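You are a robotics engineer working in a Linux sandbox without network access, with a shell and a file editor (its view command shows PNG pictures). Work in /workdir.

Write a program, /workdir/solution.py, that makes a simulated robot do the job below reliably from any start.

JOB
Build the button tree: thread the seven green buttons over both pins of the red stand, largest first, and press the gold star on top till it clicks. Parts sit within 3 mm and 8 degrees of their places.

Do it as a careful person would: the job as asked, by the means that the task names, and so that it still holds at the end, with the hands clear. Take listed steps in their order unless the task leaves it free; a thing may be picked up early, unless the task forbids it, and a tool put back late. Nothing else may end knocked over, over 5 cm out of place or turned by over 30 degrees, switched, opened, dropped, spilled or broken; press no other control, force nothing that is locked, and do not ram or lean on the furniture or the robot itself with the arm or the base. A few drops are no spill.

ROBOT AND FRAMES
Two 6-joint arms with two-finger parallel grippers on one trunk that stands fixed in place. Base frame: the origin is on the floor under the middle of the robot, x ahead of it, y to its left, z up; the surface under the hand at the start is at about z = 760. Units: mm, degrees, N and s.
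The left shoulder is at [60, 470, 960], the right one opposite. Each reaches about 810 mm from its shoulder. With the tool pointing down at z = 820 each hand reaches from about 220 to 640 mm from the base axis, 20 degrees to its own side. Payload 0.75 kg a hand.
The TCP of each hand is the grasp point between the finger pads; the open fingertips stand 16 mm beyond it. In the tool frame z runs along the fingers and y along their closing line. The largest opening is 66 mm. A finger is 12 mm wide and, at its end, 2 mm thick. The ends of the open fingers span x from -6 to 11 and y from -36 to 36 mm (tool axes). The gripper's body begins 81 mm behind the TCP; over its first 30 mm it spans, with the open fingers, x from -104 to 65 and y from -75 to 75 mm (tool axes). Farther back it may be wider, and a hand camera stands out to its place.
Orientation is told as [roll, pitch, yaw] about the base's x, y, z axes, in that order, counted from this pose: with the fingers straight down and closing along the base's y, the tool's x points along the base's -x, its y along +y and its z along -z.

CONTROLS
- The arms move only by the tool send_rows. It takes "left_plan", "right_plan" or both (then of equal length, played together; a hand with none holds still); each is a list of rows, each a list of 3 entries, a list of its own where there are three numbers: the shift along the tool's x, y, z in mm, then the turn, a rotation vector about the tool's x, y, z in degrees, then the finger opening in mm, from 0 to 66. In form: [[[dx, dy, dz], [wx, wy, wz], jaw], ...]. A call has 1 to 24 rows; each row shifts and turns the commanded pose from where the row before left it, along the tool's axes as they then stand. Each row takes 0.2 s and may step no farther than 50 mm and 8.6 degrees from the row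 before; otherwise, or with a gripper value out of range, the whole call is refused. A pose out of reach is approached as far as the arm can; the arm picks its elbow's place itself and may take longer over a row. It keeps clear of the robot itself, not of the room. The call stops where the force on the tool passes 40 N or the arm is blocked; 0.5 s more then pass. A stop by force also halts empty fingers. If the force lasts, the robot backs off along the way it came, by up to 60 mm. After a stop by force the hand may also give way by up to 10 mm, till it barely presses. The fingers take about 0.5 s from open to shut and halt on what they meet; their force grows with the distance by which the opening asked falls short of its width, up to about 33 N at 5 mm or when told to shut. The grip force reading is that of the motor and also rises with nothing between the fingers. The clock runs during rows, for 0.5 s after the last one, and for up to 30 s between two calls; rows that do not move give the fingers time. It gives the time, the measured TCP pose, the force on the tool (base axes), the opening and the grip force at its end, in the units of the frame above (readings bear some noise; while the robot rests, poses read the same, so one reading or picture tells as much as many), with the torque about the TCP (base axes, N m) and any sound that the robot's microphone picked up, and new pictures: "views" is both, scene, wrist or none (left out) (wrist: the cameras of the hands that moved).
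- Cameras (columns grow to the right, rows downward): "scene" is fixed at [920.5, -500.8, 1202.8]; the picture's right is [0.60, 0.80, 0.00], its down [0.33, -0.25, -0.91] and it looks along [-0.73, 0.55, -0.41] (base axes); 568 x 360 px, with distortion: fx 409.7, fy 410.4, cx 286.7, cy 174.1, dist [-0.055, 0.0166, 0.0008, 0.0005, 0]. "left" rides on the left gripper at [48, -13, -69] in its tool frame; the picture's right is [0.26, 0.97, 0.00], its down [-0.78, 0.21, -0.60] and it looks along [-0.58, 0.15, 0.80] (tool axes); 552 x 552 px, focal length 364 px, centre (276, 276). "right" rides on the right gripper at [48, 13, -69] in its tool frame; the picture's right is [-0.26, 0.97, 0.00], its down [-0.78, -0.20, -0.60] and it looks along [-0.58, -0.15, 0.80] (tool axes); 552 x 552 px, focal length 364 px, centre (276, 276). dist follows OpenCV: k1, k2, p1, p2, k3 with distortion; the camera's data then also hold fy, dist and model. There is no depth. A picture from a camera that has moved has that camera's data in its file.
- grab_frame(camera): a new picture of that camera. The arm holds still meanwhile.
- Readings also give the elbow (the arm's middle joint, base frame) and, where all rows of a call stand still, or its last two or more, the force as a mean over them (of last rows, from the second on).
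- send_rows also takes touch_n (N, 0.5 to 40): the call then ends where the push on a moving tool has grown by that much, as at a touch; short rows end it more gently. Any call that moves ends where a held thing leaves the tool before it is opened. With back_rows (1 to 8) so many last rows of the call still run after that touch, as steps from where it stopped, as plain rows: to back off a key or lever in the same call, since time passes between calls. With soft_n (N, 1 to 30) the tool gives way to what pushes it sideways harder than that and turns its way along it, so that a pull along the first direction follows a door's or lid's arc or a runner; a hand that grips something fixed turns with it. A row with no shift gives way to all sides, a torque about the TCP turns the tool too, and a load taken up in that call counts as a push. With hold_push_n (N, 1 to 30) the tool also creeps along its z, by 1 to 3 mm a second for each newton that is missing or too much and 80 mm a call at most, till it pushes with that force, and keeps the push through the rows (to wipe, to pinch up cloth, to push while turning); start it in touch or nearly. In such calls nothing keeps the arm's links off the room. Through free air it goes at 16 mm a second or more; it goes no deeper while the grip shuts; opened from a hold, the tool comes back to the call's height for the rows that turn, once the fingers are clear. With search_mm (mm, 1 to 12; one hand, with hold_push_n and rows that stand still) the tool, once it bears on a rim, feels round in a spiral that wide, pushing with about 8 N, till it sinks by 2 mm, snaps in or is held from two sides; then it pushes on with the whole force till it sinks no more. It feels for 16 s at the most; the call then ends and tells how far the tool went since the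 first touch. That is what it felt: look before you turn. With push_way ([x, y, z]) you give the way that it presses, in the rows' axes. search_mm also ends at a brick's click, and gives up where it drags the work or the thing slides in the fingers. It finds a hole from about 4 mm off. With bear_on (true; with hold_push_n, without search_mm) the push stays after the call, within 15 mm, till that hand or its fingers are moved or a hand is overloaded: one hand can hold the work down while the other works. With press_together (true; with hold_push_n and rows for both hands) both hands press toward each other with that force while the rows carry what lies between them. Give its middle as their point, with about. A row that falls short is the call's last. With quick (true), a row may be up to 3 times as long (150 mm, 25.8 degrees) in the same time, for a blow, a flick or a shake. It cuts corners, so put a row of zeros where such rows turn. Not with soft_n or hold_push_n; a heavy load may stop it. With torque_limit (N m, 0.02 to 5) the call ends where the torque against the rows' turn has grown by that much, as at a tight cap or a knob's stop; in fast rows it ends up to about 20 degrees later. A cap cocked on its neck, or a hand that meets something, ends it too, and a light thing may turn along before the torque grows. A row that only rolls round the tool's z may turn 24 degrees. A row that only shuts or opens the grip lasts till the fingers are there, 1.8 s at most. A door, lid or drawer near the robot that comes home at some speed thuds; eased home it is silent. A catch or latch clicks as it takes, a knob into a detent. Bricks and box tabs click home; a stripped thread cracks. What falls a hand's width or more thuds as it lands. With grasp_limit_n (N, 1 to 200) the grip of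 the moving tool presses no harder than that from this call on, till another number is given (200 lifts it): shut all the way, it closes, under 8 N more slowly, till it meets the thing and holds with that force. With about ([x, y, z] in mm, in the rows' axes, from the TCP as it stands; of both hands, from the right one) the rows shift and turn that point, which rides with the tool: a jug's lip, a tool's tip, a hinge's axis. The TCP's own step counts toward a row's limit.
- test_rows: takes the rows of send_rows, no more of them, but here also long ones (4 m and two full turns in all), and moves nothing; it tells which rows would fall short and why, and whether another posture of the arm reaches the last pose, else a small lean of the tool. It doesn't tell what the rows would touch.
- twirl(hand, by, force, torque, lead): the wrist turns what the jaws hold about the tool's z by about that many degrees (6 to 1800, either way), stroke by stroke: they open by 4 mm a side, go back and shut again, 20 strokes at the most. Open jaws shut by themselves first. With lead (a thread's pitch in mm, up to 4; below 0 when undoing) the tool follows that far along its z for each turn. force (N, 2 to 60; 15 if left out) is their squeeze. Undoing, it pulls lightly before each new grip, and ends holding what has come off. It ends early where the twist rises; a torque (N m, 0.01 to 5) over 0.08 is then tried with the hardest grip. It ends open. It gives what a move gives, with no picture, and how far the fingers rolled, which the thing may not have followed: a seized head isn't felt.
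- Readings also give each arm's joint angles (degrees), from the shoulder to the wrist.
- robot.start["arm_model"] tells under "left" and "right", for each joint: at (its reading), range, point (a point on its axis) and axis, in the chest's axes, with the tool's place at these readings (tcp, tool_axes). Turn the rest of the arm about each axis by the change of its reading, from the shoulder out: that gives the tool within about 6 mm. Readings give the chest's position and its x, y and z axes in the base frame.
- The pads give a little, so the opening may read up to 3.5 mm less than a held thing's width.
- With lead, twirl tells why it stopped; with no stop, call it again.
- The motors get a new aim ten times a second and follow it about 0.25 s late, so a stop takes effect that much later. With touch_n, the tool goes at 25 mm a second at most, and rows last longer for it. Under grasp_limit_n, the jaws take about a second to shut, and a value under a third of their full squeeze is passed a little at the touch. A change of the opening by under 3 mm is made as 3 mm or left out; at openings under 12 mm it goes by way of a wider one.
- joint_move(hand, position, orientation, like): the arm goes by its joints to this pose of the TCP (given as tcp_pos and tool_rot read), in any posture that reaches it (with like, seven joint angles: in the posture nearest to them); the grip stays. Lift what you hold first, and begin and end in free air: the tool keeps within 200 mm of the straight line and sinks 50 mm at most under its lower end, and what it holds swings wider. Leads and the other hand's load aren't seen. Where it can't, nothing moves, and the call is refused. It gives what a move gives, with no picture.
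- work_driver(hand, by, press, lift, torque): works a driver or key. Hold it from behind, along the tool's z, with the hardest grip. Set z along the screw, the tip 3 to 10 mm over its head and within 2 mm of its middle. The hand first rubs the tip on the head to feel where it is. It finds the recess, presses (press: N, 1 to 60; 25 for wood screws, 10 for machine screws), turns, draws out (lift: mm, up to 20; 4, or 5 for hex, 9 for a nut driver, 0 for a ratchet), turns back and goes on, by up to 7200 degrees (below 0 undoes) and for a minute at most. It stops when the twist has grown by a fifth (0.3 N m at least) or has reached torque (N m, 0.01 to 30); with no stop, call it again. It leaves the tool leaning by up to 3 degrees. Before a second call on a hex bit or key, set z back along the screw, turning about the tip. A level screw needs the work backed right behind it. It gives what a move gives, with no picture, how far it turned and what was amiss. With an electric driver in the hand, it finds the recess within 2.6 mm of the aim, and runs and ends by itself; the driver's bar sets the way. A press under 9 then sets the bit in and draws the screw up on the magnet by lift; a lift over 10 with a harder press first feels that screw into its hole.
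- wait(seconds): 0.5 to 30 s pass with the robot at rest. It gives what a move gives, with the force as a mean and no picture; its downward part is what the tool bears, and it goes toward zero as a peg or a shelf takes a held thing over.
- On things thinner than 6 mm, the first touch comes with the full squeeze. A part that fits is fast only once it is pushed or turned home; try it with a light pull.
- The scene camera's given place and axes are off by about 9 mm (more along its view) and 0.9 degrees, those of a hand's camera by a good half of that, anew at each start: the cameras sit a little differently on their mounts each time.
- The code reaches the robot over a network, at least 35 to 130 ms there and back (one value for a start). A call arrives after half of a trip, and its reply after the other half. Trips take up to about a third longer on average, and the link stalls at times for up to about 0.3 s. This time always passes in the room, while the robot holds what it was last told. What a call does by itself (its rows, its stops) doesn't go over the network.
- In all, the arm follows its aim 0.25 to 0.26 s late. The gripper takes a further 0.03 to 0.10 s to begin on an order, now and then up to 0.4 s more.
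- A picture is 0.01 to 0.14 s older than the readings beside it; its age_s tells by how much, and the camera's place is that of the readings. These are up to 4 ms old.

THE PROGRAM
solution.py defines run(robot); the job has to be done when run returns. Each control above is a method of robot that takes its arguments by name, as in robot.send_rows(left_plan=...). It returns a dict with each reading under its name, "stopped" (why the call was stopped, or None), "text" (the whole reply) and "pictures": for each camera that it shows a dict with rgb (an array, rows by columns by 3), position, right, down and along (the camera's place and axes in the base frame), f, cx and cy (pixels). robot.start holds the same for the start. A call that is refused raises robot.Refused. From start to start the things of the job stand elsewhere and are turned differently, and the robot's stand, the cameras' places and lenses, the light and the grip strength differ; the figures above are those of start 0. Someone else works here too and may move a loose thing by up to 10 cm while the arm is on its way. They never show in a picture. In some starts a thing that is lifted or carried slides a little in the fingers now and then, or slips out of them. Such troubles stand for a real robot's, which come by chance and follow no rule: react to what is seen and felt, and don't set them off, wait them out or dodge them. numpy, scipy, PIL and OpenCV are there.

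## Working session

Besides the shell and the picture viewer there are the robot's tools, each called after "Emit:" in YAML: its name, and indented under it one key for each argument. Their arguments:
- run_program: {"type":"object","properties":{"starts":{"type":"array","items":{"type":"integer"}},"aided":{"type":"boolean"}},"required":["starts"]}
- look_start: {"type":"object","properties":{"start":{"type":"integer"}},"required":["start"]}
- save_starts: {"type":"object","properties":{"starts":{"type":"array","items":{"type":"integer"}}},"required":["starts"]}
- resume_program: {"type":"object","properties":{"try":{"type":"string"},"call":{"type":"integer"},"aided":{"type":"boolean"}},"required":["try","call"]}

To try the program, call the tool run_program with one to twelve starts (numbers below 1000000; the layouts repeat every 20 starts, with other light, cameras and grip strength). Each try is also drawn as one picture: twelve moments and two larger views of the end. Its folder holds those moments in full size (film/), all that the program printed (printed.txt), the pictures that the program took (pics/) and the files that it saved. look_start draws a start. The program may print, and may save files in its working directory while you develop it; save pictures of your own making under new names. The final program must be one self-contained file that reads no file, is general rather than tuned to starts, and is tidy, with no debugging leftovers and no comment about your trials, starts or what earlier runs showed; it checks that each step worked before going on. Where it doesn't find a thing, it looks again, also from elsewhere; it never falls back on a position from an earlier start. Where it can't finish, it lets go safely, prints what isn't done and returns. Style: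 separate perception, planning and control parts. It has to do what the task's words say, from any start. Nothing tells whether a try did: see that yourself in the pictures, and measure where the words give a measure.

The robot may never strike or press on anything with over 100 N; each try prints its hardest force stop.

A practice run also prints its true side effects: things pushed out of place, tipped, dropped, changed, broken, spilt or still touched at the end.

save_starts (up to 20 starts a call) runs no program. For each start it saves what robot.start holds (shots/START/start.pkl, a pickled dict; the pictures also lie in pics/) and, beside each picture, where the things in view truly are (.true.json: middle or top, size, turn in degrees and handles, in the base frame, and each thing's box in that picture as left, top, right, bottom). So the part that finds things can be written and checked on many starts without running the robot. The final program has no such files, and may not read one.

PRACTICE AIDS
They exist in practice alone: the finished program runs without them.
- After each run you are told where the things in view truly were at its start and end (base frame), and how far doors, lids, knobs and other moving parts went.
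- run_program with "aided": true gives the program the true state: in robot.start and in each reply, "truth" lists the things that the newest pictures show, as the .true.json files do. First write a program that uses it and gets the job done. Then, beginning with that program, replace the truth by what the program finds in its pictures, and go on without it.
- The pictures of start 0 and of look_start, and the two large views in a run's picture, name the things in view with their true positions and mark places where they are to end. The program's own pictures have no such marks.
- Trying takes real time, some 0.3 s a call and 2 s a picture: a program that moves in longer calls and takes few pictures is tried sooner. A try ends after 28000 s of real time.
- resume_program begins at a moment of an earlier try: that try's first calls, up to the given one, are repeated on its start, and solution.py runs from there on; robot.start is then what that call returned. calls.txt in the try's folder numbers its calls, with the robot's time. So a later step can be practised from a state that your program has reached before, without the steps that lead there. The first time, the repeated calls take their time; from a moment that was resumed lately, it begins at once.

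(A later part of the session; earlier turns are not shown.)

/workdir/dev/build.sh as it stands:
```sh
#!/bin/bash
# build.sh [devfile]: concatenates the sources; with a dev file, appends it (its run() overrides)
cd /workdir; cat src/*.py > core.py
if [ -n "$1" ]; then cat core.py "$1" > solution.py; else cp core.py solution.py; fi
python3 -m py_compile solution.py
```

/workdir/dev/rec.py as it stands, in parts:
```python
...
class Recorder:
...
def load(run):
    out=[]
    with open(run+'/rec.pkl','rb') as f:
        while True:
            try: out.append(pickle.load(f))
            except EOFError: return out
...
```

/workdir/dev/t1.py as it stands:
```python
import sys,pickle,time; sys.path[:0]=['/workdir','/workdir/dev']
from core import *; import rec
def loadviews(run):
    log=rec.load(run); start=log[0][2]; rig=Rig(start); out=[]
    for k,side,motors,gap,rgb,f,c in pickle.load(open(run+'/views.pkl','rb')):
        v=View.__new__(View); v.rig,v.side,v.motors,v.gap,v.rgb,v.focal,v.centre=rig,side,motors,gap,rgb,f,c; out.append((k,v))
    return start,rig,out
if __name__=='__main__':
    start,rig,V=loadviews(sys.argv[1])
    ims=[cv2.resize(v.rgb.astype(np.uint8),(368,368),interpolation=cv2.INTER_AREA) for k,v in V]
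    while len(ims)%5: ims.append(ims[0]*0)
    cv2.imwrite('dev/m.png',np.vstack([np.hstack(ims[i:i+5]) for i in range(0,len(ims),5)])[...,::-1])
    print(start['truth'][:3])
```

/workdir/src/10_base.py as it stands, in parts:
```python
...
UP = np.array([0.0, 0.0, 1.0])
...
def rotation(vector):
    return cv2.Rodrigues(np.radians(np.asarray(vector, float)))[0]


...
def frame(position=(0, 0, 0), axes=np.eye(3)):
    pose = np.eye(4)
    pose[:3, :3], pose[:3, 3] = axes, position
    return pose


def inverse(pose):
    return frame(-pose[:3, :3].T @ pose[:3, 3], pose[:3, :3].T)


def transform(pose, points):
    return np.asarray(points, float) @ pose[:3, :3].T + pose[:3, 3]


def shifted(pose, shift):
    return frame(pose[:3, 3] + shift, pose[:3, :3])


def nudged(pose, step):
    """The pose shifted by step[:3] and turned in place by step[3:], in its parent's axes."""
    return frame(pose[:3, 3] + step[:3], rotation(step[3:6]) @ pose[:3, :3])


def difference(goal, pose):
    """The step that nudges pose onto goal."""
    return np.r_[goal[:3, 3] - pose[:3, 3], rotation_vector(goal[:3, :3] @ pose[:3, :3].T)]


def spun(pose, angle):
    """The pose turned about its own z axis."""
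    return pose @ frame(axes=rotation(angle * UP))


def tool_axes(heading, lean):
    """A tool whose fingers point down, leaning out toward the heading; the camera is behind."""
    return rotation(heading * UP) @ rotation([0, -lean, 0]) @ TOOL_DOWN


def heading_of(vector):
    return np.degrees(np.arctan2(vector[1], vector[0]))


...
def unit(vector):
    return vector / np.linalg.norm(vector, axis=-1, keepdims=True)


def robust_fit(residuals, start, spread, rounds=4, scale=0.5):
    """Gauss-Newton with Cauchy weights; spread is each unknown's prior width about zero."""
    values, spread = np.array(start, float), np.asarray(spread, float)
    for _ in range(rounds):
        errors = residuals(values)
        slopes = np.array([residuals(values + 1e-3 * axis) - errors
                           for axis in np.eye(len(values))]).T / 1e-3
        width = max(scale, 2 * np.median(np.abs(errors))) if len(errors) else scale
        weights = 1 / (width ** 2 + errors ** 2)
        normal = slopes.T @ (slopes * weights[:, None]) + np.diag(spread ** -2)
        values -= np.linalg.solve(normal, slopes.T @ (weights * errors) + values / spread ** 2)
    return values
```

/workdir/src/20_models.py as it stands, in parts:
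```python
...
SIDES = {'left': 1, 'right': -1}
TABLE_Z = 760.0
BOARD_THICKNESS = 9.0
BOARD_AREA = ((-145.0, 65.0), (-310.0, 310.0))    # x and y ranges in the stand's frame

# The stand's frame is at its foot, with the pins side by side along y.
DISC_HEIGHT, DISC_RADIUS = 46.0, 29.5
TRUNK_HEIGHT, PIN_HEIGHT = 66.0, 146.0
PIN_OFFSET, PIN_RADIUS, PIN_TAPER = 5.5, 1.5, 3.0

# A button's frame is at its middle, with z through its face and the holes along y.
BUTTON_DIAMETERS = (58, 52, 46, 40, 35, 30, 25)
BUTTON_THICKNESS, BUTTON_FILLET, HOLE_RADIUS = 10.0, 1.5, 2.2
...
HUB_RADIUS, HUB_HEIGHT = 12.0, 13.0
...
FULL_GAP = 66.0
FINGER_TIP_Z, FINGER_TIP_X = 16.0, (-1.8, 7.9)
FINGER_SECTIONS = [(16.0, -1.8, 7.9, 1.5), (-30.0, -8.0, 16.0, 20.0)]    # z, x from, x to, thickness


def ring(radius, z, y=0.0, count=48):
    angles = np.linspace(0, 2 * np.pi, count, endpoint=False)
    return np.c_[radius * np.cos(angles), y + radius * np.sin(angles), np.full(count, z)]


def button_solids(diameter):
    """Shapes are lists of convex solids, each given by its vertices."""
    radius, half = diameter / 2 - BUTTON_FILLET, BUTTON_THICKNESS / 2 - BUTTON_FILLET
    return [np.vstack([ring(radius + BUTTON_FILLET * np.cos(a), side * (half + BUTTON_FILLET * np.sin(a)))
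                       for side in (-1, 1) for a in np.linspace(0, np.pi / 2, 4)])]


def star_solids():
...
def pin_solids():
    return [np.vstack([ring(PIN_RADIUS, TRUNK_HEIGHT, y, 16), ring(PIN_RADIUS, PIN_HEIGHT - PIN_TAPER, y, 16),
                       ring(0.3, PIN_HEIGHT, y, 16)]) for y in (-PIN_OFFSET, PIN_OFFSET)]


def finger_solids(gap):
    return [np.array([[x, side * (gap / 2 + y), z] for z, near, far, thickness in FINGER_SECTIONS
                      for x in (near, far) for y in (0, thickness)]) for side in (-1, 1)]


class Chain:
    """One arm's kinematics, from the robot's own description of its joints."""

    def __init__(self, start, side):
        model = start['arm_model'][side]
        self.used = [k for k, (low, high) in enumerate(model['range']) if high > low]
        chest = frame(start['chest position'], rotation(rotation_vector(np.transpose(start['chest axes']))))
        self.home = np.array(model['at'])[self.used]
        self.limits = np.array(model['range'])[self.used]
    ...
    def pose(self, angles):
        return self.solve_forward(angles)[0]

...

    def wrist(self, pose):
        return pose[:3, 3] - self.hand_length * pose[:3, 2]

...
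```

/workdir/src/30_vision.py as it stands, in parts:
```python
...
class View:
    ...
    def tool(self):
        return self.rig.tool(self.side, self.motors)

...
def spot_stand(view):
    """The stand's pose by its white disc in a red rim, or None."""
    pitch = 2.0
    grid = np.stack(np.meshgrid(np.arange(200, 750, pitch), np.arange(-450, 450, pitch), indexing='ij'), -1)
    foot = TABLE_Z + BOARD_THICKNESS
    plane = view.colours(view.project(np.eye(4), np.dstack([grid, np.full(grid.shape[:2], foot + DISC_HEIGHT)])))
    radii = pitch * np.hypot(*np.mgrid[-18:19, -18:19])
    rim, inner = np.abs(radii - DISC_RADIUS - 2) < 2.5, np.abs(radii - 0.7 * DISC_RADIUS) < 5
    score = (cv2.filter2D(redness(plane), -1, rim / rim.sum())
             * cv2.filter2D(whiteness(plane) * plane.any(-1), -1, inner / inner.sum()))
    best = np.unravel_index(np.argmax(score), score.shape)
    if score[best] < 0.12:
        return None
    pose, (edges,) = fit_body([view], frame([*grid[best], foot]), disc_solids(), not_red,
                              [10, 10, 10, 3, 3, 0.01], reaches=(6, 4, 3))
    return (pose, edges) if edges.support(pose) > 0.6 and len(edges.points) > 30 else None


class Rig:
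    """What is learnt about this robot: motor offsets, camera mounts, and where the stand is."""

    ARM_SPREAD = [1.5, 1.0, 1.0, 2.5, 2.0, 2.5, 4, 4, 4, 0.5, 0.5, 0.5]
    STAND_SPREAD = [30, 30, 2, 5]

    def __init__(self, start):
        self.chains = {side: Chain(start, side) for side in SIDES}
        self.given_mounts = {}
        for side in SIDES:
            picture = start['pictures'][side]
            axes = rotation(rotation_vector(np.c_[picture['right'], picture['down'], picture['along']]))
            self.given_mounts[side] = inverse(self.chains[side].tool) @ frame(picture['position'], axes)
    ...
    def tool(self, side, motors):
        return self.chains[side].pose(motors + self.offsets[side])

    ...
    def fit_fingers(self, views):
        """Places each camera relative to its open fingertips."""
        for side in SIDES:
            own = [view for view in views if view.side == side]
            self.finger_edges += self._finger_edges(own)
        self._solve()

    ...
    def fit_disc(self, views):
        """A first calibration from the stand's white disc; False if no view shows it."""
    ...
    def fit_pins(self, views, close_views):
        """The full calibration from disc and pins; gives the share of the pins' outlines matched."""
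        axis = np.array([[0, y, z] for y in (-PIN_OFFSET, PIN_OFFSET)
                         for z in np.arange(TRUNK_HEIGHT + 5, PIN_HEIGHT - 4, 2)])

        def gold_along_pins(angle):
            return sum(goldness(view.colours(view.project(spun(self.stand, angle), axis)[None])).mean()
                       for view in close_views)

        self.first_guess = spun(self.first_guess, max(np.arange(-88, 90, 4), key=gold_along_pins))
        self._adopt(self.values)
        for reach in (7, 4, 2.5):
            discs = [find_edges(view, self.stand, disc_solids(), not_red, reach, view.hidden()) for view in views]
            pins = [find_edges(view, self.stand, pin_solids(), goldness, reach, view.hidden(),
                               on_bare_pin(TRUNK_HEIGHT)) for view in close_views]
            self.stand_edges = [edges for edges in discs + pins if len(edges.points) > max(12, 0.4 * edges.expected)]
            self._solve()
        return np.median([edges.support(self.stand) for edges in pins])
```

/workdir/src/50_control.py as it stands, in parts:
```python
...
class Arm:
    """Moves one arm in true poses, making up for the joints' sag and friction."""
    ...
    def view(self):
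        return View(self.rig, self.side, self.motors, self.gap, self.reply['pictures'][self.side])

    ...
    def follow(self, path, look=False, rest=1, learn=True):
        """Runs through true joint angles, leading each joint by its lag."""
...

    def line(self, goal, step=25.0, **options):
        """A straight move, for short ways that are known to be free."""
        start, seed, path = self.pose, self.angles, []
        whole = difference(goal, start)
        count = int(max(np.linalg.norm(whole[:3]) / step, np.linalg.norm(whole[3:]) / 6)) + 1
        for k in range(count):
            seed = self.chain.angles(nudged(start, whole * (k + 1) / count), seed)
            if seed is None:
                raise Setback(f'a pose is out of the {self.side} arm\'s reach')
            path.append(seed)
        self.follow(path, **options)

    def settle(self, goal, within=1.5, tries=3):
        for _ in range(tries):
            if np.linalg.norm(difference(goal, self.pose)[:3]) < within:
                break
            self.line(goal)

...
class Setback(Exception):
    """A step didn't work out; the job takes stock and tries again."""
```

View /workdir/dev/m.png

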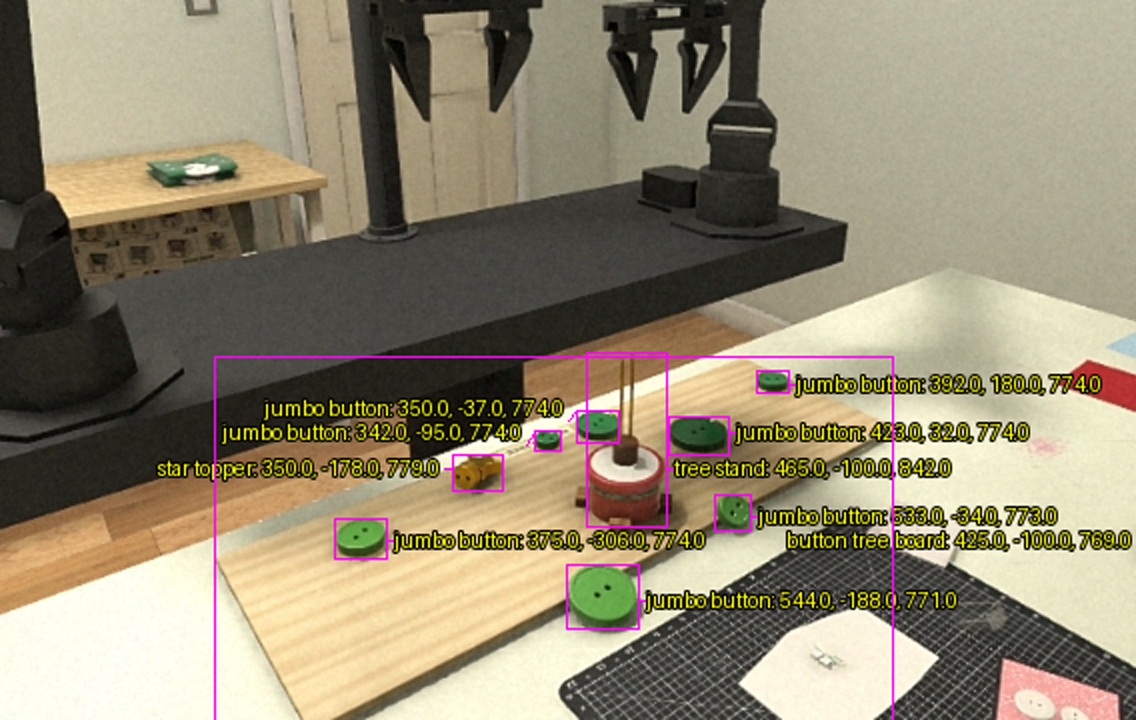

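```bash
cd /workdir; python3 - <<'E'
import re
p='src/10_base.py'; s=open(p).read()
s=s.replace('''def robust_fit(''','''def rotated(vectors, axis, angles):
    """Many vectors turned about one axis, each by its own angle."""
    angles = np.radians(angles)[..., None]
    along = (vectors @ axis)[..., None] * axis
    return along + np.cos(angles) * (vectors - along) + np.sin(angles) * np.cross(axis, vectors)


def turn_between(axis, first, second):
    """The angles about an axis that take the first vectors toward the second."""
    return np.degrees(np.arctan2(np.cross(first, second) @ axis,
                                 np.sum(first * second, -1) - (first @ axis) * (second @ axis)))


def robust_fit(''')
open(p,'w').write(s)
p='src/20_models.py'; s=open(p).read()
s=s.replace('''TABLE_Z = 760.0
BOARD_THICKNESS = 9.0
''','''TABLE_Z, BOARD_Z = 760.0, 769.0
''')
s=s.replace('''# The stand's frame is at its foot, with the pins side by side along y.
DISC_HEIGHT, DISC_RADIUS = 46.0, 29.5
TRUNK_HEIGHT, PIN_HEIGHT = 66.0, 146.0
PIN_OFFSET, PIN_RADIUS, PIN_TAPER = 5.5, 1.5, 3.0
''','''# The stand's frame is at its foot, with the pins side by side and the longer one toward +y.
POT_RADIUS, DISC_HEIGHT, DISC_RADIUS = 34.0, 44.4, 29.3
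TRUNK_HEIGHT, SHORT_PIN, LONG_PIN = 66.0, 143.0, 146.0
PIN_OFFSET, PIN_RADIUS = 5.5, 1.35
''')
s=s.replace('''FINGER_TIP_Z, FINGER_TIP_X = 16.0, (-1.8, 7.9)
FINGER_SECTIONS = [(16.0, -1.8, 7.9, 1.5), (-30.0, -8.0, 16.0, 20.0)]    # z, x from, x to, thickness
''','''FINGER_TIP_Z, FINGER_TIP_X = 16.0, (-2.5, 7.8)
FINGER_SECTIONS = [(FINGER_TIP_Z, *FINGER_TIP_X, 1.5), (-58.0, -14.7, 23.7, 31.0)]    # z, x from, x to, thickness
''')
s=s.replace('''    return [np.vstack([ring(PIN_RADIUS, TRUNK_HEIGHT, y, 16), ring(PIN_RADIUS, PIN_HEIGHT - PIN_TAPER, y, 16),
                       ring(0.3, PIN_HEIGHT, y, 16)]) for y in (-PIN_OFFSET, PIN_OFFSET)]''','''    return [np.vstack([ring(PIN_RADIUS, TRUNK_HEIGHT, y, 16), ring(PIN_RADIUS, top - 2, y, 16), ring(0.8, top, y, 16)])
            for y, top in ((-PIN_OFFSET, SHORT_PIN), (PIN_OFFSET, LONG_PIN))]''')
s=s.replace("for y in (0, thickness)])","for y in (0.45, thickness)])")
i=s.index('    def wrist(self, pose):')
s=s[:i]+'''    def wrist(self, poses):
        return poses[..., :3, 3] - self.hand_length * poses[..., :3, 2]

    def slack(self, poses):
        """How much farther the arm could stretch."""
        return self.span - np.linalg.norm(self.wrist(poses) - self.shoulder, axis=-1)

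    def angles(self, poses):
        """The joint angles for one pose or many, elbow up and wrist bent as at the start."""
        waist, shoulder, elbow, forearm, bend, roll = self.axes
        upper, fore = self.points[2] - self.shoulder, self.points[4] - self.points[2]
        reach = self.wrist(poses) - self.shoulder
        turns = [turn_between(waist, upper + fore, reach)]
        reach = rotated(reach, waist, -turns[0])
        cosine = (np.sum(reach ** 2, -1) - upper @ upper - fore @ fore) / 2 / np.sqrt((upper @ upper) * (fore @ fore))
        folding = self._opening(elbow, upper, fore, cosine)
        turns += [turn_between(shoulder, upper + rotated(fore, elbow, folding), reach), folding]
        pointing, across = (poses[..., :3, :3] @ (self.tool[:3, :3].T @ axis) for axis in (roll, bend))
        for axis, turn in zip(self.axes, turns):
            pointing, across = rotated(pointing, axis, -turn), rotated(across, axis, -turn)
        bending = self._opening(bend, forearm, roll, pointing @ forearm)
        turns += [turn_between(forearm, rotated(roll, bend, bending), pointing), bending]
        turns.append(turn_between(roll, bend, rotated(rotated(across, forearm, -turns[3]), bend, -bending)))
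        return (self.home + np.stack(turns, -1) + 180) % 360 - 180

    @staticmethod
    def _opening(axis, first, second, cosine):
        """The turn of the second vector that gives its angle with the first this cosine."""
        now = turn_between(axis, first, second)
        return np.sign(now) * np.degrees(np.arccos(np.clip(cosine, -1, 1))) - now

    def ease(self, poses):
        """How far poses are from full stretch, joint stops and a straight wrist; below 0 is too near."""
        angles = self.angles(poses)
        from_stops = np.minimum(angles - self.limits[:, 0], self.limits[:, 1] - angles).min(-1)
        return np.min([self.slack(poses) - 8, from_stops - 8, np.abs(angles[..., 4]) - 18], axis=0)

'''
open(p,'w').write(s)
E
dev/build.sh; cat > dev/t6.py <<'E'
from t1 import *
for n in (0,7,12):
  s=pickle.load(open(f'shots/{n}/start.pkl','rb'))
  for side in SIDES:
    c=Chain(s,side); rng=np.random.default_rng(0)
    Q=rng.uniform([-70,-30,30,-120,20,-170],[70,50,150,120,120,170],(300,6)); P=np.array([c.pose(q) for q in Q])
    A=c.angles(P); ok=np.abs(A-Q).max(1)<5
    E=np.array([difference(c.pose(a),p) for a,p in zip(A[ok],P[ok])])
    print(ok.mean(),np.abs(E).max(0).round(3),np.abs(c.angles(P[0])-Q[0]).max().round(3))
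E
python3 dev/t6.py
```

```text
0.9933333333333333 [0.112 0.098 0.084 0.    0.    0.   ] 0.006
0.9933333333333333 [0.21  0.185 0.197 0.    0.    0.   ] 0.037
0.9933333333333333 [0.15  0.17  0.141 0.    0.    0.   ] 0.022
0.9933333333333333 [0.142 0.151 0.158 0.    0.    0.   ] 0.092
0.9933333333333333 [0.179 0.163 0.179 0.    0.    0.   ] 0.021
0.9933333333333333 [0.238 0.248 0.226 0.    0.    0.   ] 0.088
```

```bash
cd /workdir; cat > src/40_planning.py <<'E'
# ------------------------------------------------------------------ planning

Plan = namedtuple('Plan', 'side hold spot')    # hold: the part's pose in the tool; spot: where to set it down, or None


def hand_boxes(gap):
    """Boxes round the hand, as low and high corners in the tool's frame with y taken positive."""
    half = gap / 2
    return np.array([[[-4, half, 6], [10, half + 5.5, 16]], [[-7, half, -10], [13, half + 12, 6]],
                     [[-11, half, -35], [19, half + 22, -10]], [[-20, half, -81], [30, half + 38, -35]],
                     [[25, 0, -95], [72, 36, -58]], [[-104, 0, -111], [65, 75, -81]], [[-70, 0, -230], [70, 60, -111]]])


def lifted(poses, height):
    poses = np.array(poses)
    poses[..., 2, 3] += height
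    return poses


def opening_for(part):
    return min(FULL_GAP, part.width + 16)


def button_holds():
    """Holds by the rim, with the fingertips' lowest corner just above the underside."""
    holds, leans = [], []
    for lean, heading in itertools.product(np.arange(-20, 61, 5), np.arange(0, 360, 7.5)):
        anchor = np.mean(FINGER_TIP_X) + 4.2 * np.clip(lean / 25, -1, 1)
        height = 1 - BUTTON_THICKNESS / 2 + max((x - anchor) * np.sin(np.radians(lean)) for x in FINGER_TIP_X)
        holds.append(frame([anchor, 0, FINGER_TIP_Z]) @ inverse(frame(height * UP, tool_axes(heading, lean))))
        leans.append(lean)
    return np.array(holds), 0.15 * np.abs(np.array(leans) - 22)


def star_holds():
    """Holds by the hub, closing along the line of its holes, with the camera on the hub's side."""
    leans = np.repeat(np.arange(50, 111, 5), 2)
    holds = [frame([np.mean(FINGER_TIP_X), 0, FINGER_TIP_Z - 7]) @ inverse(frame(7 * UP, tool_axes(heading, lean)))
             for lean, heading in zip(leans, itertools.cycle((0, 180)))]
    return np.array(holds), 0.15 * np.abs(leans - 80)


class Planner:
    """Chooses viewpoints, holds and routes, given where the stand and the loose parts are."""

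    PLENTY = 20.0    # a margin beyond this is no better

    def __init__(self, rig):
        self.rig, self.loose, self.stacked = rig, {}, []
        self.holds = {'button': button_holds(), 'star': star_holds()}
        self.main = None

    def seat(self, part):
        """The part's place on the tree."""
        height = TRUNK_HEIGHT + BUTTON_THICKNESS * PARTS.index(part) - part.underside
        return shifted(self.rig.stand, height * UP)

    def _balls(self, without):
        """Everything that stands in the way, as the middles and radii of balls."""
        stand = np.vstack([np.c_[ring(POT_RADIUS - 12, DISC_HEIGHT - 10, count=10), np.full(10, 13)],
                           np.c_[ring(POT_RADIUS + 2, 6, count=12), np.full(12, 12)],
                           [[0, 0, z, 9] for z in np.arange(LONG_PIN - 7, DISC_HEIGHT, -8)]])
        bodies = [(self.rig.stand, stand)] + [(self.seat(part), part.balls) for part in self.stacked]
        bodies += [(pose, part.balls) for part, pose in self.loose.items() if part is not without]
        return np.vstack([np.c_[transform(pose, balls[:, :3]), balls[:, 3]] for pose, balls in bodies])

    def on_board(self, points, margin):
        local = transform(inverse(self.rig.stand), points)[..., :2]
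        low, high = np.transpose(BOARD_AREA)
        return np.all((local > low + margin) & (local < high - margin), -1)

    def _height(self, poses, points):
        """How far the lowest of some points of the tool is above board, table or the robot's deck."""
        places = np.einsum('nij,mj->nmi', poses[:, :3, :3], points) + poses[:, None, :3, 3]
        ground = np.where(self.on_board(places, -1.0), BOARD_Z, TABLE_Z)
        return np.min(places[..., 2] - np.where(places[..., 0] < DECK_X, DECK_Z, ground), 1)

    def room(self, side, poses, gap, without=None, load=None, with_tips=True):
        """The clearance of the hand, its load (points in the tool's frame) and the forearm, for many poses."""
        boxes, balls = hand_boxes(gap), self._balls(without)
        corners = np.array([corner for box in boxes[0 if with_tips else 3:]
                            for corner in itertools.product(box[:, 0], [*box[:, 1], *-box[:, 1]], box[:, 2])])
        if load is not None:
            corners = np.vstack([corners, load])
            boxes = np.vstack([boxes, [[load.min(0) * [1, 0, 1], np.maximum(load.max(0), [-99, -load[:, 1].min(), -99])]]])
        local = np.einsum('nji,nmj->nmi', poses[:, :3, :3], balls[:, :3] - poses[:, None, :3, 3])
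        local[..., 1] = np.abs(local[..., 1])
        gaps = [np.min(np.linalg.norm(np.maximum(0, np.maximum(low - local, local - high)), axis=-1) - balls[:, 3], 1)
                for low, high in boxes]
        chain = self.rig.chains[side]
        arm = np.linspace(chain.wrist(poses), np.broadcast_to(chain.shoulder, (len(poses), 3)), 20)
        gaps.append(np.linalg.norm(arm - transform(self.rig.stand, LONG_PIN * UP), axis=-1).min(0) - 40)
        return np.min([*gaps, self._height(poses, corners) - 4], axis=0)

    def _merit(self, side, part, poses, rise, near_floor=True):
        """The least margin in coming down to each pose from above; only those over 0 will do."""
        chain, gap = self.rig.chains[side], opening_for(part)
        merit = np.minimum(np.minimum(chain.ease(poses), chain.ease(lifted(poses, rise))), self.PLENTY)
        if near_floor:
            tips = np.array(list(itertools.product(FINGER_TIP_X, (-gap / 2, -part.width / 2, part.width / 2, gap / 2),
                                                   [FINGER_TIP_Z])))
            merit = np.minimum(merit, 8 * (self._height(poses, tips) + 1.5))
        good = np.flatnonzero(merit > 0)
        if near_floor and len(good):
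            for height in (0, rise):
                room = self.room(side, lifted(poses[good], height), gap, part, with_tips=False)
                merit[good] = np.minimum(merit[good], 1.5 * (room - 3))
        return merit

    def threading(self, part, holds):
        """For each hold: the margin in threading the part, and which way round it then goes on."""
        chain, merits, askew = self.rig.chains[self.main], [], []
        outward = heading_of(self.rig.stand[:3, 3] - chain.shoulder)
        for turn in (0, 180):
            seated = spun(self.seat(part), turn) @ np.linalg.inv(holds)
            rise = BOARD_Z + LONG_PIN + 20 - self.seat(part)[2, 3] - part.underside
            merits.append(self._merit(self.main, part, seated, rise, near_floor=False))
            askew.append(np.abs((heading_of(seated[:, :3, 1].T) - 90 - outward + 180) % 360 - 180))
        merits = np.where(np.array(askew) < 70, merits, -1.0)
        if part is not STAR:
            merits = np.where(np.abs(holds[:, 2, 2]) > np.cos(np.radians(42)), merits, -1.0)
        best = np.argmax(merits - 0.05 * np.array(askew), axis=0)
        each = np.arange(len(holds))
        return merits[best, each], 180 * best, 0.06 * np.array(askew)[best, each]

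    def _picking(self, side, part, pose, holds):
        return self._merit(side, part, pose @ np.linalg.inv(holds), rise=35)

    def plan(self, part):
        """The best way to take a loose part: straight to the pins, or to a spot from which that can be done."""
        pose, (holds, costs) = self.loose[part], self.holds[part.kind]
        onward, _, askew = self.threading(part, holds)
        fit = onward > 0
        picks = {side: self._picking(side, part, pose, holds) for side in SIDES}
        merits = np.minimum(picks[self.main], onward)
        options = []
        if merits.max() > 0:
            best = np.argmax(np.where(merits > 0, merits - costs - askew, -np.inf))
            options.append((merits[best] + 14, Plan(self.main, holds[best], None)))
        for spot in self._spots(part) if merits.max() < 6 else ():
            later = np.minimum(self._picking(self.main, part, spot, holds[fit]), onward[fit])
            later = np.max(np.where(later > 0, later - (costs + askew)[fit] / 2, -np.inf), initial=-np.inf)
            for side in SIDES if later > max((merit for merit, _ in options), default=-50) else ():
                usable = np.flatnonzero(picks[side] > 0)
                now = np.minimum(picks[side][usable], self._picking(side, part, spot, holds[usable]))
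                if now.max(initial=0) > 0:
                    best = np.argmax(np.where(now > 0, now - costs[usable], -np.inf))
                    merit = min(later, now[best] - costs[usable][best] / 2)
                    options.append((merit, Plan(side, holds[usable][best], spot)))
        return max(options, key=lambda option: option[0])[1] if options else None

    def _spots(self, part):
        """Poses for the part lying on free, flat places of the board, all along it."""
        grid = np.array(list(itertools.product(np.arange(-140, 60, 15), np.arange(-300, 301, 15), [0])))
        places, balls = transform(self.rig.stand, grid), self._balls(part)
        free = np.min(np.linalg.norm(places[:, None, :2] - balls[:, :2], axis=-1) - balls[:, 3], 1)
        rating = np.where(self.on_board(places, part.reach + 8) & (free > part.reach + 12),
                          np.minimum(free, 90) - 0.15 * np.abs(places[:, 1]) - 0.1 * places[:, 0], -np.inf)
        for _ in range(8):
            best = np.argmax(rating)
            if rating[best] > -np.inf:
                for yaw in range(0, 360 if part is STAR else 180, 15):
                    yield spun(frame([*places[best, :2], BOARD_Z]), yaw) @ part.lying
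            rating[np.linalg.norm(places - places[best], axis=1) < 50] = -np.inf

    def vantage(self, side, target, distance, turn, lean):
        """A pose that shows the target ahead of the fingers, from as near as the arm gets, or None."""
        chain, mount = self.rig.chains[side], self.rig.mounts[side]
        axes = tool_axes(heading_of(target - chain.shoulder) + turn, lean)
        poses = np.array([frame(target - axes @ transform(mount, (distance + more) * unit(np.array([0, -0.25, 1]))), axes)
                          for more in range(0, 160, 10)])
        good = (chain.ease(poses) > 8) & (self.room(side, poses, FULL_GAP) > 18)
        return poses[np.argmax(good)] if good.any() else None

    def _raised(self, side, pose, height):
        """The pose brought up to a height, and toward the shoulder if the arm's reach asks for it."""
        chain = self.rig.chains[side]
        pose = lifted(pose, max(0.0, height - pose[2, 3]))
        inward = unit((chain.shoulder - chain.wrist(pose)) * [1, 1, 0])
        return shifted(pose, inward * 1.3 * max(0.0, 10 - chain.slack(pose)))

    def route(self, side, start, goal, gap, without=None, load=None):
        """The lowest clear way between two poses, as legs of joint angles."""
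        chain, best = self.rig.chains[side], None
        for height in (0, 840, 900, 970, 1010, 1060):
            stops = [start] + [self._raised(side, pose, height) for pose in (start, goal) if pose[2, 3] < height - 5]
            stops += [goal]
            legs = []
            for first, second in zip(stops, stops[1:]):
                ends = chain.angles(np.array([first, second]))
                count = max(np.abs(ends[1] - ends[0]).max() / 7, np.linalg.norm((second - first)[:3, 3]) / 35)
                legs.append(np.linspace(*ends, int(count) + 2)[1:])
            poses = np.array([start] + [chain.pose(angles) for angles in np.vstack(legs)])
            room = self.room(side, poses, gap, without, load)
            away = [np.linalg.norm((poses - end)[:, :2, 3], axis=1) for end in (start, goal)]
            needed = np.min([np.full(len(poses), 22.0), room[0] + 0.2 * away[0], room[-1] + 0.2 * away[1]], axis=0)
            shortfall = np.max(needed - room)
            if best is None or shortfall < best[0] - 1:
                best = shortfall, legs
            if shortfall < 2:
                break
        return best[1]


E
python3 - <<'E'
p='/workdir/src/20_models.py'; s=open(p).read()
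s=s.replace('''BOARD_AREA =''','''DECK_X, DECK_Z = 185.0, 840.0                     # the front edge and the top of the robot's own deck
BOARD_AREA =''')
s=s.replace('''class Chain:''','''class Part:
    """A button or the star: its shape, its width where it is gripped, and how it lies on a flat surface."""

    def __init__(self, diameter=None):
        if diameter:
            self.kind, self.name, self.width = 'button', f'the {diameter} mm button', diameter
            self.solids, self.underside, self.reach = button_solids(diameter), -BUTTON_THICKNESS / 2, diameter / 2
            self.balls = np.c_[np.vstack([ring(diameter / 2 - 5, 0, count=12), [0, 0, 0]]), np.full(13, 6)]
            self.lying = frame(-self.underside * UP)
            self.middle = np.zeros(3)
        else:
            self.kind, self.name, self.width = 'star', 'the star', 2 * HUB_RADIUS
            self.solids, self.underside, self.reach = star_solids(), 0.0, 30.0
            self.balls = np.array([[0, 0, 7, 13], [0, 0, 28, 12], [0, 0, 42, 8], [0, 13, 33, 8], [0, -13, 33, 8]])
            self.middle = np.array([0, 0, 20.0])
            self.lying = frame([20, 0, 12.5], rotation([0, -99, 0]))


BUTTONS = [Part(diameter) for diameter in BUTTON_DIAMETERS]
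STAR = Part()
PARTS = BUTTONS + [STAR]


class Chain:''')
open(p,'w').write(s)
p='/workdir/src/30_vision.py'; s=open(p).read()
s=s.replace("    foot = TABLE_Z + BOARD_THICKNESS\n","").replace("foot + DISC_HEIGHT","BOARD_Z + DISC_HEIGHT").replace("[*grid[best], foot]","[*grid[best], BOARD_Z]").replace("TABLE_Z + BOARD_THICKNESS","BOARD_Z").replace("PIN_HEIGHT - 4","SHORT_PIN - 2")
s=s.replace("STAND_SPREAD = [30, 30, 2, 5]","STAND_SPREAD = [30, 30, 0.7, 5]")
open(p,'w').write(s)
p='/workdir/src/50_control.py'; s=open(p).read()
a=s.index('    def line(self'); b=s.index('    def settle(')
s=s[:a]+'''    def travel(self, legs, **options):
        """Runs a route, coming nearly to rest at its corners."""
        self.follow([angles for leg in legs for angles in (*leg, leg[-1])], **options)

    def line(self, goal, step=25.0, **options):
        """A straight move, for short ways that are known to be free."""
        start = self.pose
        whole = difference(goal, start)
        count = int(max(np.linalg.norm(whole[:3]) / step, np.linalg.norm(whole[3:]) / 6)) + 1
        if self.chain.slack(goal) < 1:
            raise Setback(f'a pose is out of the {self.side} arm\\'s reach')
        self.follow(self.chain.angles(np.array([nudged(start, whole * (k + 1) / count) for k in range(count)])), **options)

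'''+s[b:]
open(p,'w').write(s)
E
cat > dev/x2.py <<'E'
def run(robot):
    import sys; sys.path.insert(0,'/workdir/dev'); import rec,pickle,time
    robot=rec.Recorder(robot); truth=list(robot.start['truth'])
    rig=Rig(robot.start); arms={s:Arm(robot,rig,s) for s in SIDES}; pl=Planner(rig); V=[]
    def keep(k,v): V.append((k,v)); return v
    def home(side): return frame([290,430*SIDES[side],1010],tool_axes(0,0))
    def go(a,g,**k): a.travel(pl.route(a.side,a.pose,g,a.gap),**k)
    for a in arms.values(): a.line(home(a.side),step=45)
    survey=[]
    for side,sg in SIDES.items():
        a=arms[side]
        for x,y in ((260,350),(410,350),(400,120),(260,110)):
            a.line(frame([x,y*sg,1020],tool_axes(-sg*14,0)),step=45,look=True); survey.append(keep('survey',a.view()))
        a.line(home(side),step=45)
    rig.fit_fingers(survey); print('disc',rig.fit_disc(survey),len(rig.stand_edges),rig.stand[:3,3].round(1))
    pl.main='left' if rig.stand[1,3]>0 else 'right'; close=[]
    for side,sg in SIDES.items():
        a=arms[side]; L=[(260,0,15),(230,-35,25),(230,35,25)]
        for n,(d,turn,lean) in enumerate(L+([(170,25,25),(170,-25,25),(160,0,30)] if side==pl.main else [])):
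            if n==3: rig.fit_disc(survey+close)
            g=pl.vantage(side,transform(rig.stand,96*UP),d,turn,lean)
            if g is None: print('no vantage',side,n); continue
            go(a,g,look=True); close.append(keep('close',a.view()))
        if side==pl.main:
            for lean,back,up in ((65,45,15),(85,35,0)):
                go(a,frame(rig.stand[:3,3]+[-back,0,LONG_PIN+up],tool_axes(0,lean)),look=True); close.append(keep('close',a.view()))
        go(a,home(side))
    rig.fit_disc(survey+close); print('pins',rig.fit_pins(survey+close,close),rig.stand[:3,3].round(1),heading_of(rig.stand[:3,0])); print(rig.values[4:].reshape(2,12).round(1))
    seen={}
    for _,_,r in rec.load('.'):
        for t in r.get('truth',[]): seen[(t['name'],t['size'][0])]=t
    S=np.array([t['centre'] for t in seen.values() if 'stand' in t['name']][0]); off=(rig.stand[:3,3]-S)*[1,1,0]
    for side,sg in SIDES.items():
        a=arms[side]
        for t in seen.values():
            c=np.array(t['centre'])
            if t['name'] not in('jumbo button','star topper') or (c[1]>0)!=(sg>0): continue
            for d,turn,lean in ([(150,-25,5),(130,20,15)] if 'button' in t['name'] else [(150,-40,5),(130,0,0),(130,40,15),(120,0,30)]):
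                g=pl.vantage(side,c+off,d,turn,lean)
                if g is None: print('no vantage',t['size'][0]); continue
                go(a,g,look=True); keep(t['name'][:4]+str(int(t['size'][0])),a.view())
        go(a,home(side))
    pickle.dump([(k,v.side,v.motors,v.gap,v.rgb.astype(np.float16),v.focal,v.centre) for k,v in V],open('views.pkl','wb'))
    pickle.dump((rig.values,rig.first_guess,list(seen.values())),open('rig.pkl','wb'))
E
dev/build.sh dev/x2.py
```

```text
(no output)
```

Emit:
run_program:
  starts: [0,9,12]
  aided: true

```text
start 0: the program crashed; ended at 68 s after 24 calls; force stops 0; side effects: none; picture: runs/007_start0/film.png
truly, at the start (base frame, mm): jumbo button middle [423.0, 32.0, 774.0], turned -89.0 degrees; jumbo button middle [544.0, -188.0, 771.0], turned 97.0 degrees; jumbo button middle [350.0, -37.0, 774.0], turned 111.0 degrees; jumbo button middle [375.0, -306.0, 774.0], turned -64.0 degrees; jumbo button middle [392.0, 180.0, 774.0], turned -129.0 degrees; jumbo button middle [533.0, -34.0, 773.0], turned 106.0 degrees; jumbo button middle [342.0, -95.0, 774.0], turned -166.0 degrees; star topper middle [350.0, -178.0, 779.0], turned -154.0 degrees; tree stand middle [465.0, -100.0, 842.0], turned -90.0 degrees; button tree board middle [425.0, -100.0, 769.0], turned -90.0 degrees
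truly, at the end (base frame, mm): jumbo button middle [423.0, 32.0, 774.0], turned -89.0 degrees; jumbo button middle [544.0, -188.0, 771.0], turned 97.0 degrees; jumbo button middle [350.0, -37.0, 774.0], turned 111.0 degrees; jumbo button middle [375.0, -306.0, 774.0], turned -64.0 degrees; jumbo button middle [392.0, 180.0, 774.0], turned -129.0 degrees; jumbo button middle [533.0, -34.0, 773.0], turned 106.0 degrees; jumbo button middle [342.0, -95.0, 774.0], turned -166.0 degrees; star topper middle [350.0, -178.0, 779.0], turned -154.0 degrees; snow stamp middle [585.0, -620.0, 773.0], turned -88.0 degrees; tree stand middle [465.0, -100.0, 842.0], turned -90.0 degrees; button tree board middle [425.0, -100.0, 769.0], turned -90.0 degrees; red card front middle [645.0, 515.0, 760.0], turned -87.0 degrees
disc True 2 [465.  -93.4 769. ]
no vantage left 0
pins 0.9717650182038835 [469.  -99.2 767.9] -0.339168642272029
[[-0.6  0.4 -0.8  0.4  0.6  1.2  0.5  4.7 -0.2  0.5  0.3 -0.1]
 [-1.3  0.2 -0.4  3.3 -0.3  0.9 -3.5 -4.7 -1.  -0.6 -0.2  0.2]]
Traceback (most recent call last):
  File "solution.py", line 963, in run
    for t in r.get('truth',[]): seen[(t['name'],t['size'][0])]=t
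                                                ~^^^^^^^^
KeyError: 'size'

start 9: the program crashed; ended at 67 s after 25 calls; force stops 0; side effects: none; picture: runs/007_start9/film.png
truly, at the start (base frame, mm): jumbo button middle [329.0, -111.0, 774.0], turned 80.0 degrees; jumbo button middle [391.0, 72.0, 774.0], turned -51.0 degrees; jumbo button middle [257.0, -21.0, 771.0], turned 49.0 degrees; jumbo button middle [290.0, -437.0, 774.0], turned 103.0 degrees; jumbo button middle [472.0, -2.0, 774.0], turned -164.0 degrees; jumbo button middle [407.0, -368.0, 774.0], turned -31.0 degrees; jumbo button middle [353.0, 153.0, 774.0], turned -76.0 degrees; star topper middle [492.0, -78.0, 775.0], turned 74.0 degrees; tree stand middle [415.0, -150.0, 842.0], turned -90.0 degrees; button tree board middle [375.0, -150.0, 769.0], turned -90.0 degrees; foam square sheet middle [589.0, 30.0, 763.0], turned -73.0 degrees; paper top hat middle [631.0, -149.0, 764.0], turned -3.0 degrees; white card scrap middle [645.0, -149.0, 762.0], its own corners [[614.0, -86.0, 762.0], [610.0, -213.0, 762.0], [683.0, -212.0, 762.0], [681.0, -85.0, 762.0]], 100% lying open; clear tape runner cap middle [678.0, -31.0, 768.0], turned 46.0 degrees
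truly, at the end (base frame, mm): jumbo button middle [329.0, -111.0, 774.0], turned 80.0 degrees; jumbo button middle [391.0, 72.0, 774.0], turned -51.0 degrees; jumbo button middle [257.0, -21.0, 771.0], turned 49.0 degrees; jumbo button middle [290.0, -437.0, 774.0], turned 103.0 degrees; jumbo button middle [472.0, -2.0, 774.0], turned -164.0 degrees; jumbo button middle [407.0, -368.0, 774.0], turned -31.0 degrees; jumbo button middle [353.0, 153.0, 774.0], turned -76.0 degrees; star topper middle [492.0, -78.0, 775.0], turned 74.0 degrees; tree stand middle [415.0, -150.0, 842.0], turned -90.0 degrees; button tree board middle [375.0, -150.0, 769.0], turned -90.0 degrees; red card front middle [595.0, 465.0, 760.0], turned -87.0 degrees; snow stamp middle [535.0, -670.0, 773.0], turned -88.0 degrees; joy stamp middle [590.0, -645.0, 773.0], turned -85.0 degrees
disc True 2 [ 429.  -148.9  769. ]
no vantage left 0
no vantage left 2
pins 0.9027027027027027 [ 425.2 -147.7  767.4] -0.2533737072057336
[[-0.9  0.5  0.3 -2.1  0.8  1.8  0.4  2.7 -8.1  1.4 -0.1  0.7]
 [ 0.6  0.2 -0.1 -0.5 -3.6  2.6  3.1 -2.1  1.5  0.5 -0.   0. ]]
Traceback (most recent call last):
  File "solution.py", line 963, in run
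    for t in r.get('truth',[]): seen[(t['name'],t['size'][0])]=t
                                                ~^^^^^^^^
KeyError: 'size'

start 12: the program crashed; ended at 65 s after 23 calls; force stops 0; side effects: none; picture: runs/007_start12/film.png
truly, at the start (base frame, mm): jumbo button middle [363.0, -235.0, 772.0], turned 22.0 degrees; jumbo button middle [425.0, 228.0, 774.0], turned -115.0 degrees; jumbo button middle [439.0, 140.0, 774.0], turned 40.0 degrees; jumbo button middle [361.0, -21.0, 771.0], turned -124.0 degrees; jumbo button middle [383.0, -118.0, 774.0], turned 113.0 degrees; jumbo button middle [445.0, -4.0, 774.0], turned -130.0 degrees; jumbo button middle [362.0, 201.0, 770.0], turned -92.0 degrees; star topper middle [434.0, -179.0, 779.0], turned -136.0 degrees; tree stand middle [515.0, 50.0, 842.0], turned -90.0 degrees; button tree board middle [475.0, 50.0, 769.0], turned -90.0 degrees
truly, at the end (base frame, mm): jumbo button middle [363.0, -235.0, 772.0], turned 22.0 degrees; jumbo button middle [425.0, 228.0, 774.0], turned -115.0 degrees; jumbo button middle [439.0, 140.0, 774.0], turned 40.0 degrees; jumbo button middle [361.0, -21.0, 771.0], turned -124.0 degrees; jumbo button middle [383.0, -118.0, 774.0], turned 113.0 degrees; jumbo button middle [445.0, -4.0, 774.0], turned -130.0 degrees; jumbo button middle [362.0, 201.0, 770.0], turned -92.0 degrees; star topper middle [434.0, -179.0, 779.0], turned -136.0 degrees; snow stamp middle [635.0, -470.0, 773.0], turned -88.0 degrees
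disc True 3 [516.7  62.9 769. ]
no vantage right 0
no vantage right 1
pins 0.983957219251337 [513.1  56.7 771. ] 0.46997824305590935
[[ 0.2  0.4 -0.6 -2.8  2.4  2.1  2.8 -4.9 -6.4 -0.1 -0.3 -0.2]
 [-0.6 -1.7  2.4  3.5 -2.3  3.3  2.1 -5.3  1.8 -0.6 -0.1 -0.4]]
Traceback (most recent call last):
  File "solution.py", line 963, in run
    for t in r.get('truth',[]): seen[(t['name'],t['size'][0])]=t
                                                ~^^^^^^^^
KeyError: 'size'
```

```bash
cd /workdir; python3 - <<'E'
p='/workdir/src/40_planning.py'; s=open(p).read()
a=s.index("        axes = tool_axes(heading_of(target"); b=s.index("        good = (chain.ease(poses) > 8)")
s=s[:a]+'''        poses = []
        for step in range(16):
            axes = tool_axes(heading_of(target - chain.shoulder) + turn, lean + 1.5 * step)
            poses.append(frame(target - axes @ transform(mount, (distance + 6 * step) * np.array([0, -0.24, 0.97])), axes))
        poses = np.array(poses)
'''+s[b:]
open(p,'w').write(s)
p='/workdir/dev/x2.py'; s=open(p).read()
s=s.replace("for t in r.get('truth',[]): seen[(t['name'],t['size'][0])]=t","for t in r.get('truth',[]):\n            if t['name'] in ('jumbo button','star topper','tree stand'): seen[(t['name'],t['size'][0])]=t")
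s=s.replace("; print(rig.values[4:].reshape(2,12).round(1))","")
open(p,'w').write(s)
E
dev/build.sh dev/x2.py; rm -rf runs/007*
```

```text
(no output)
```

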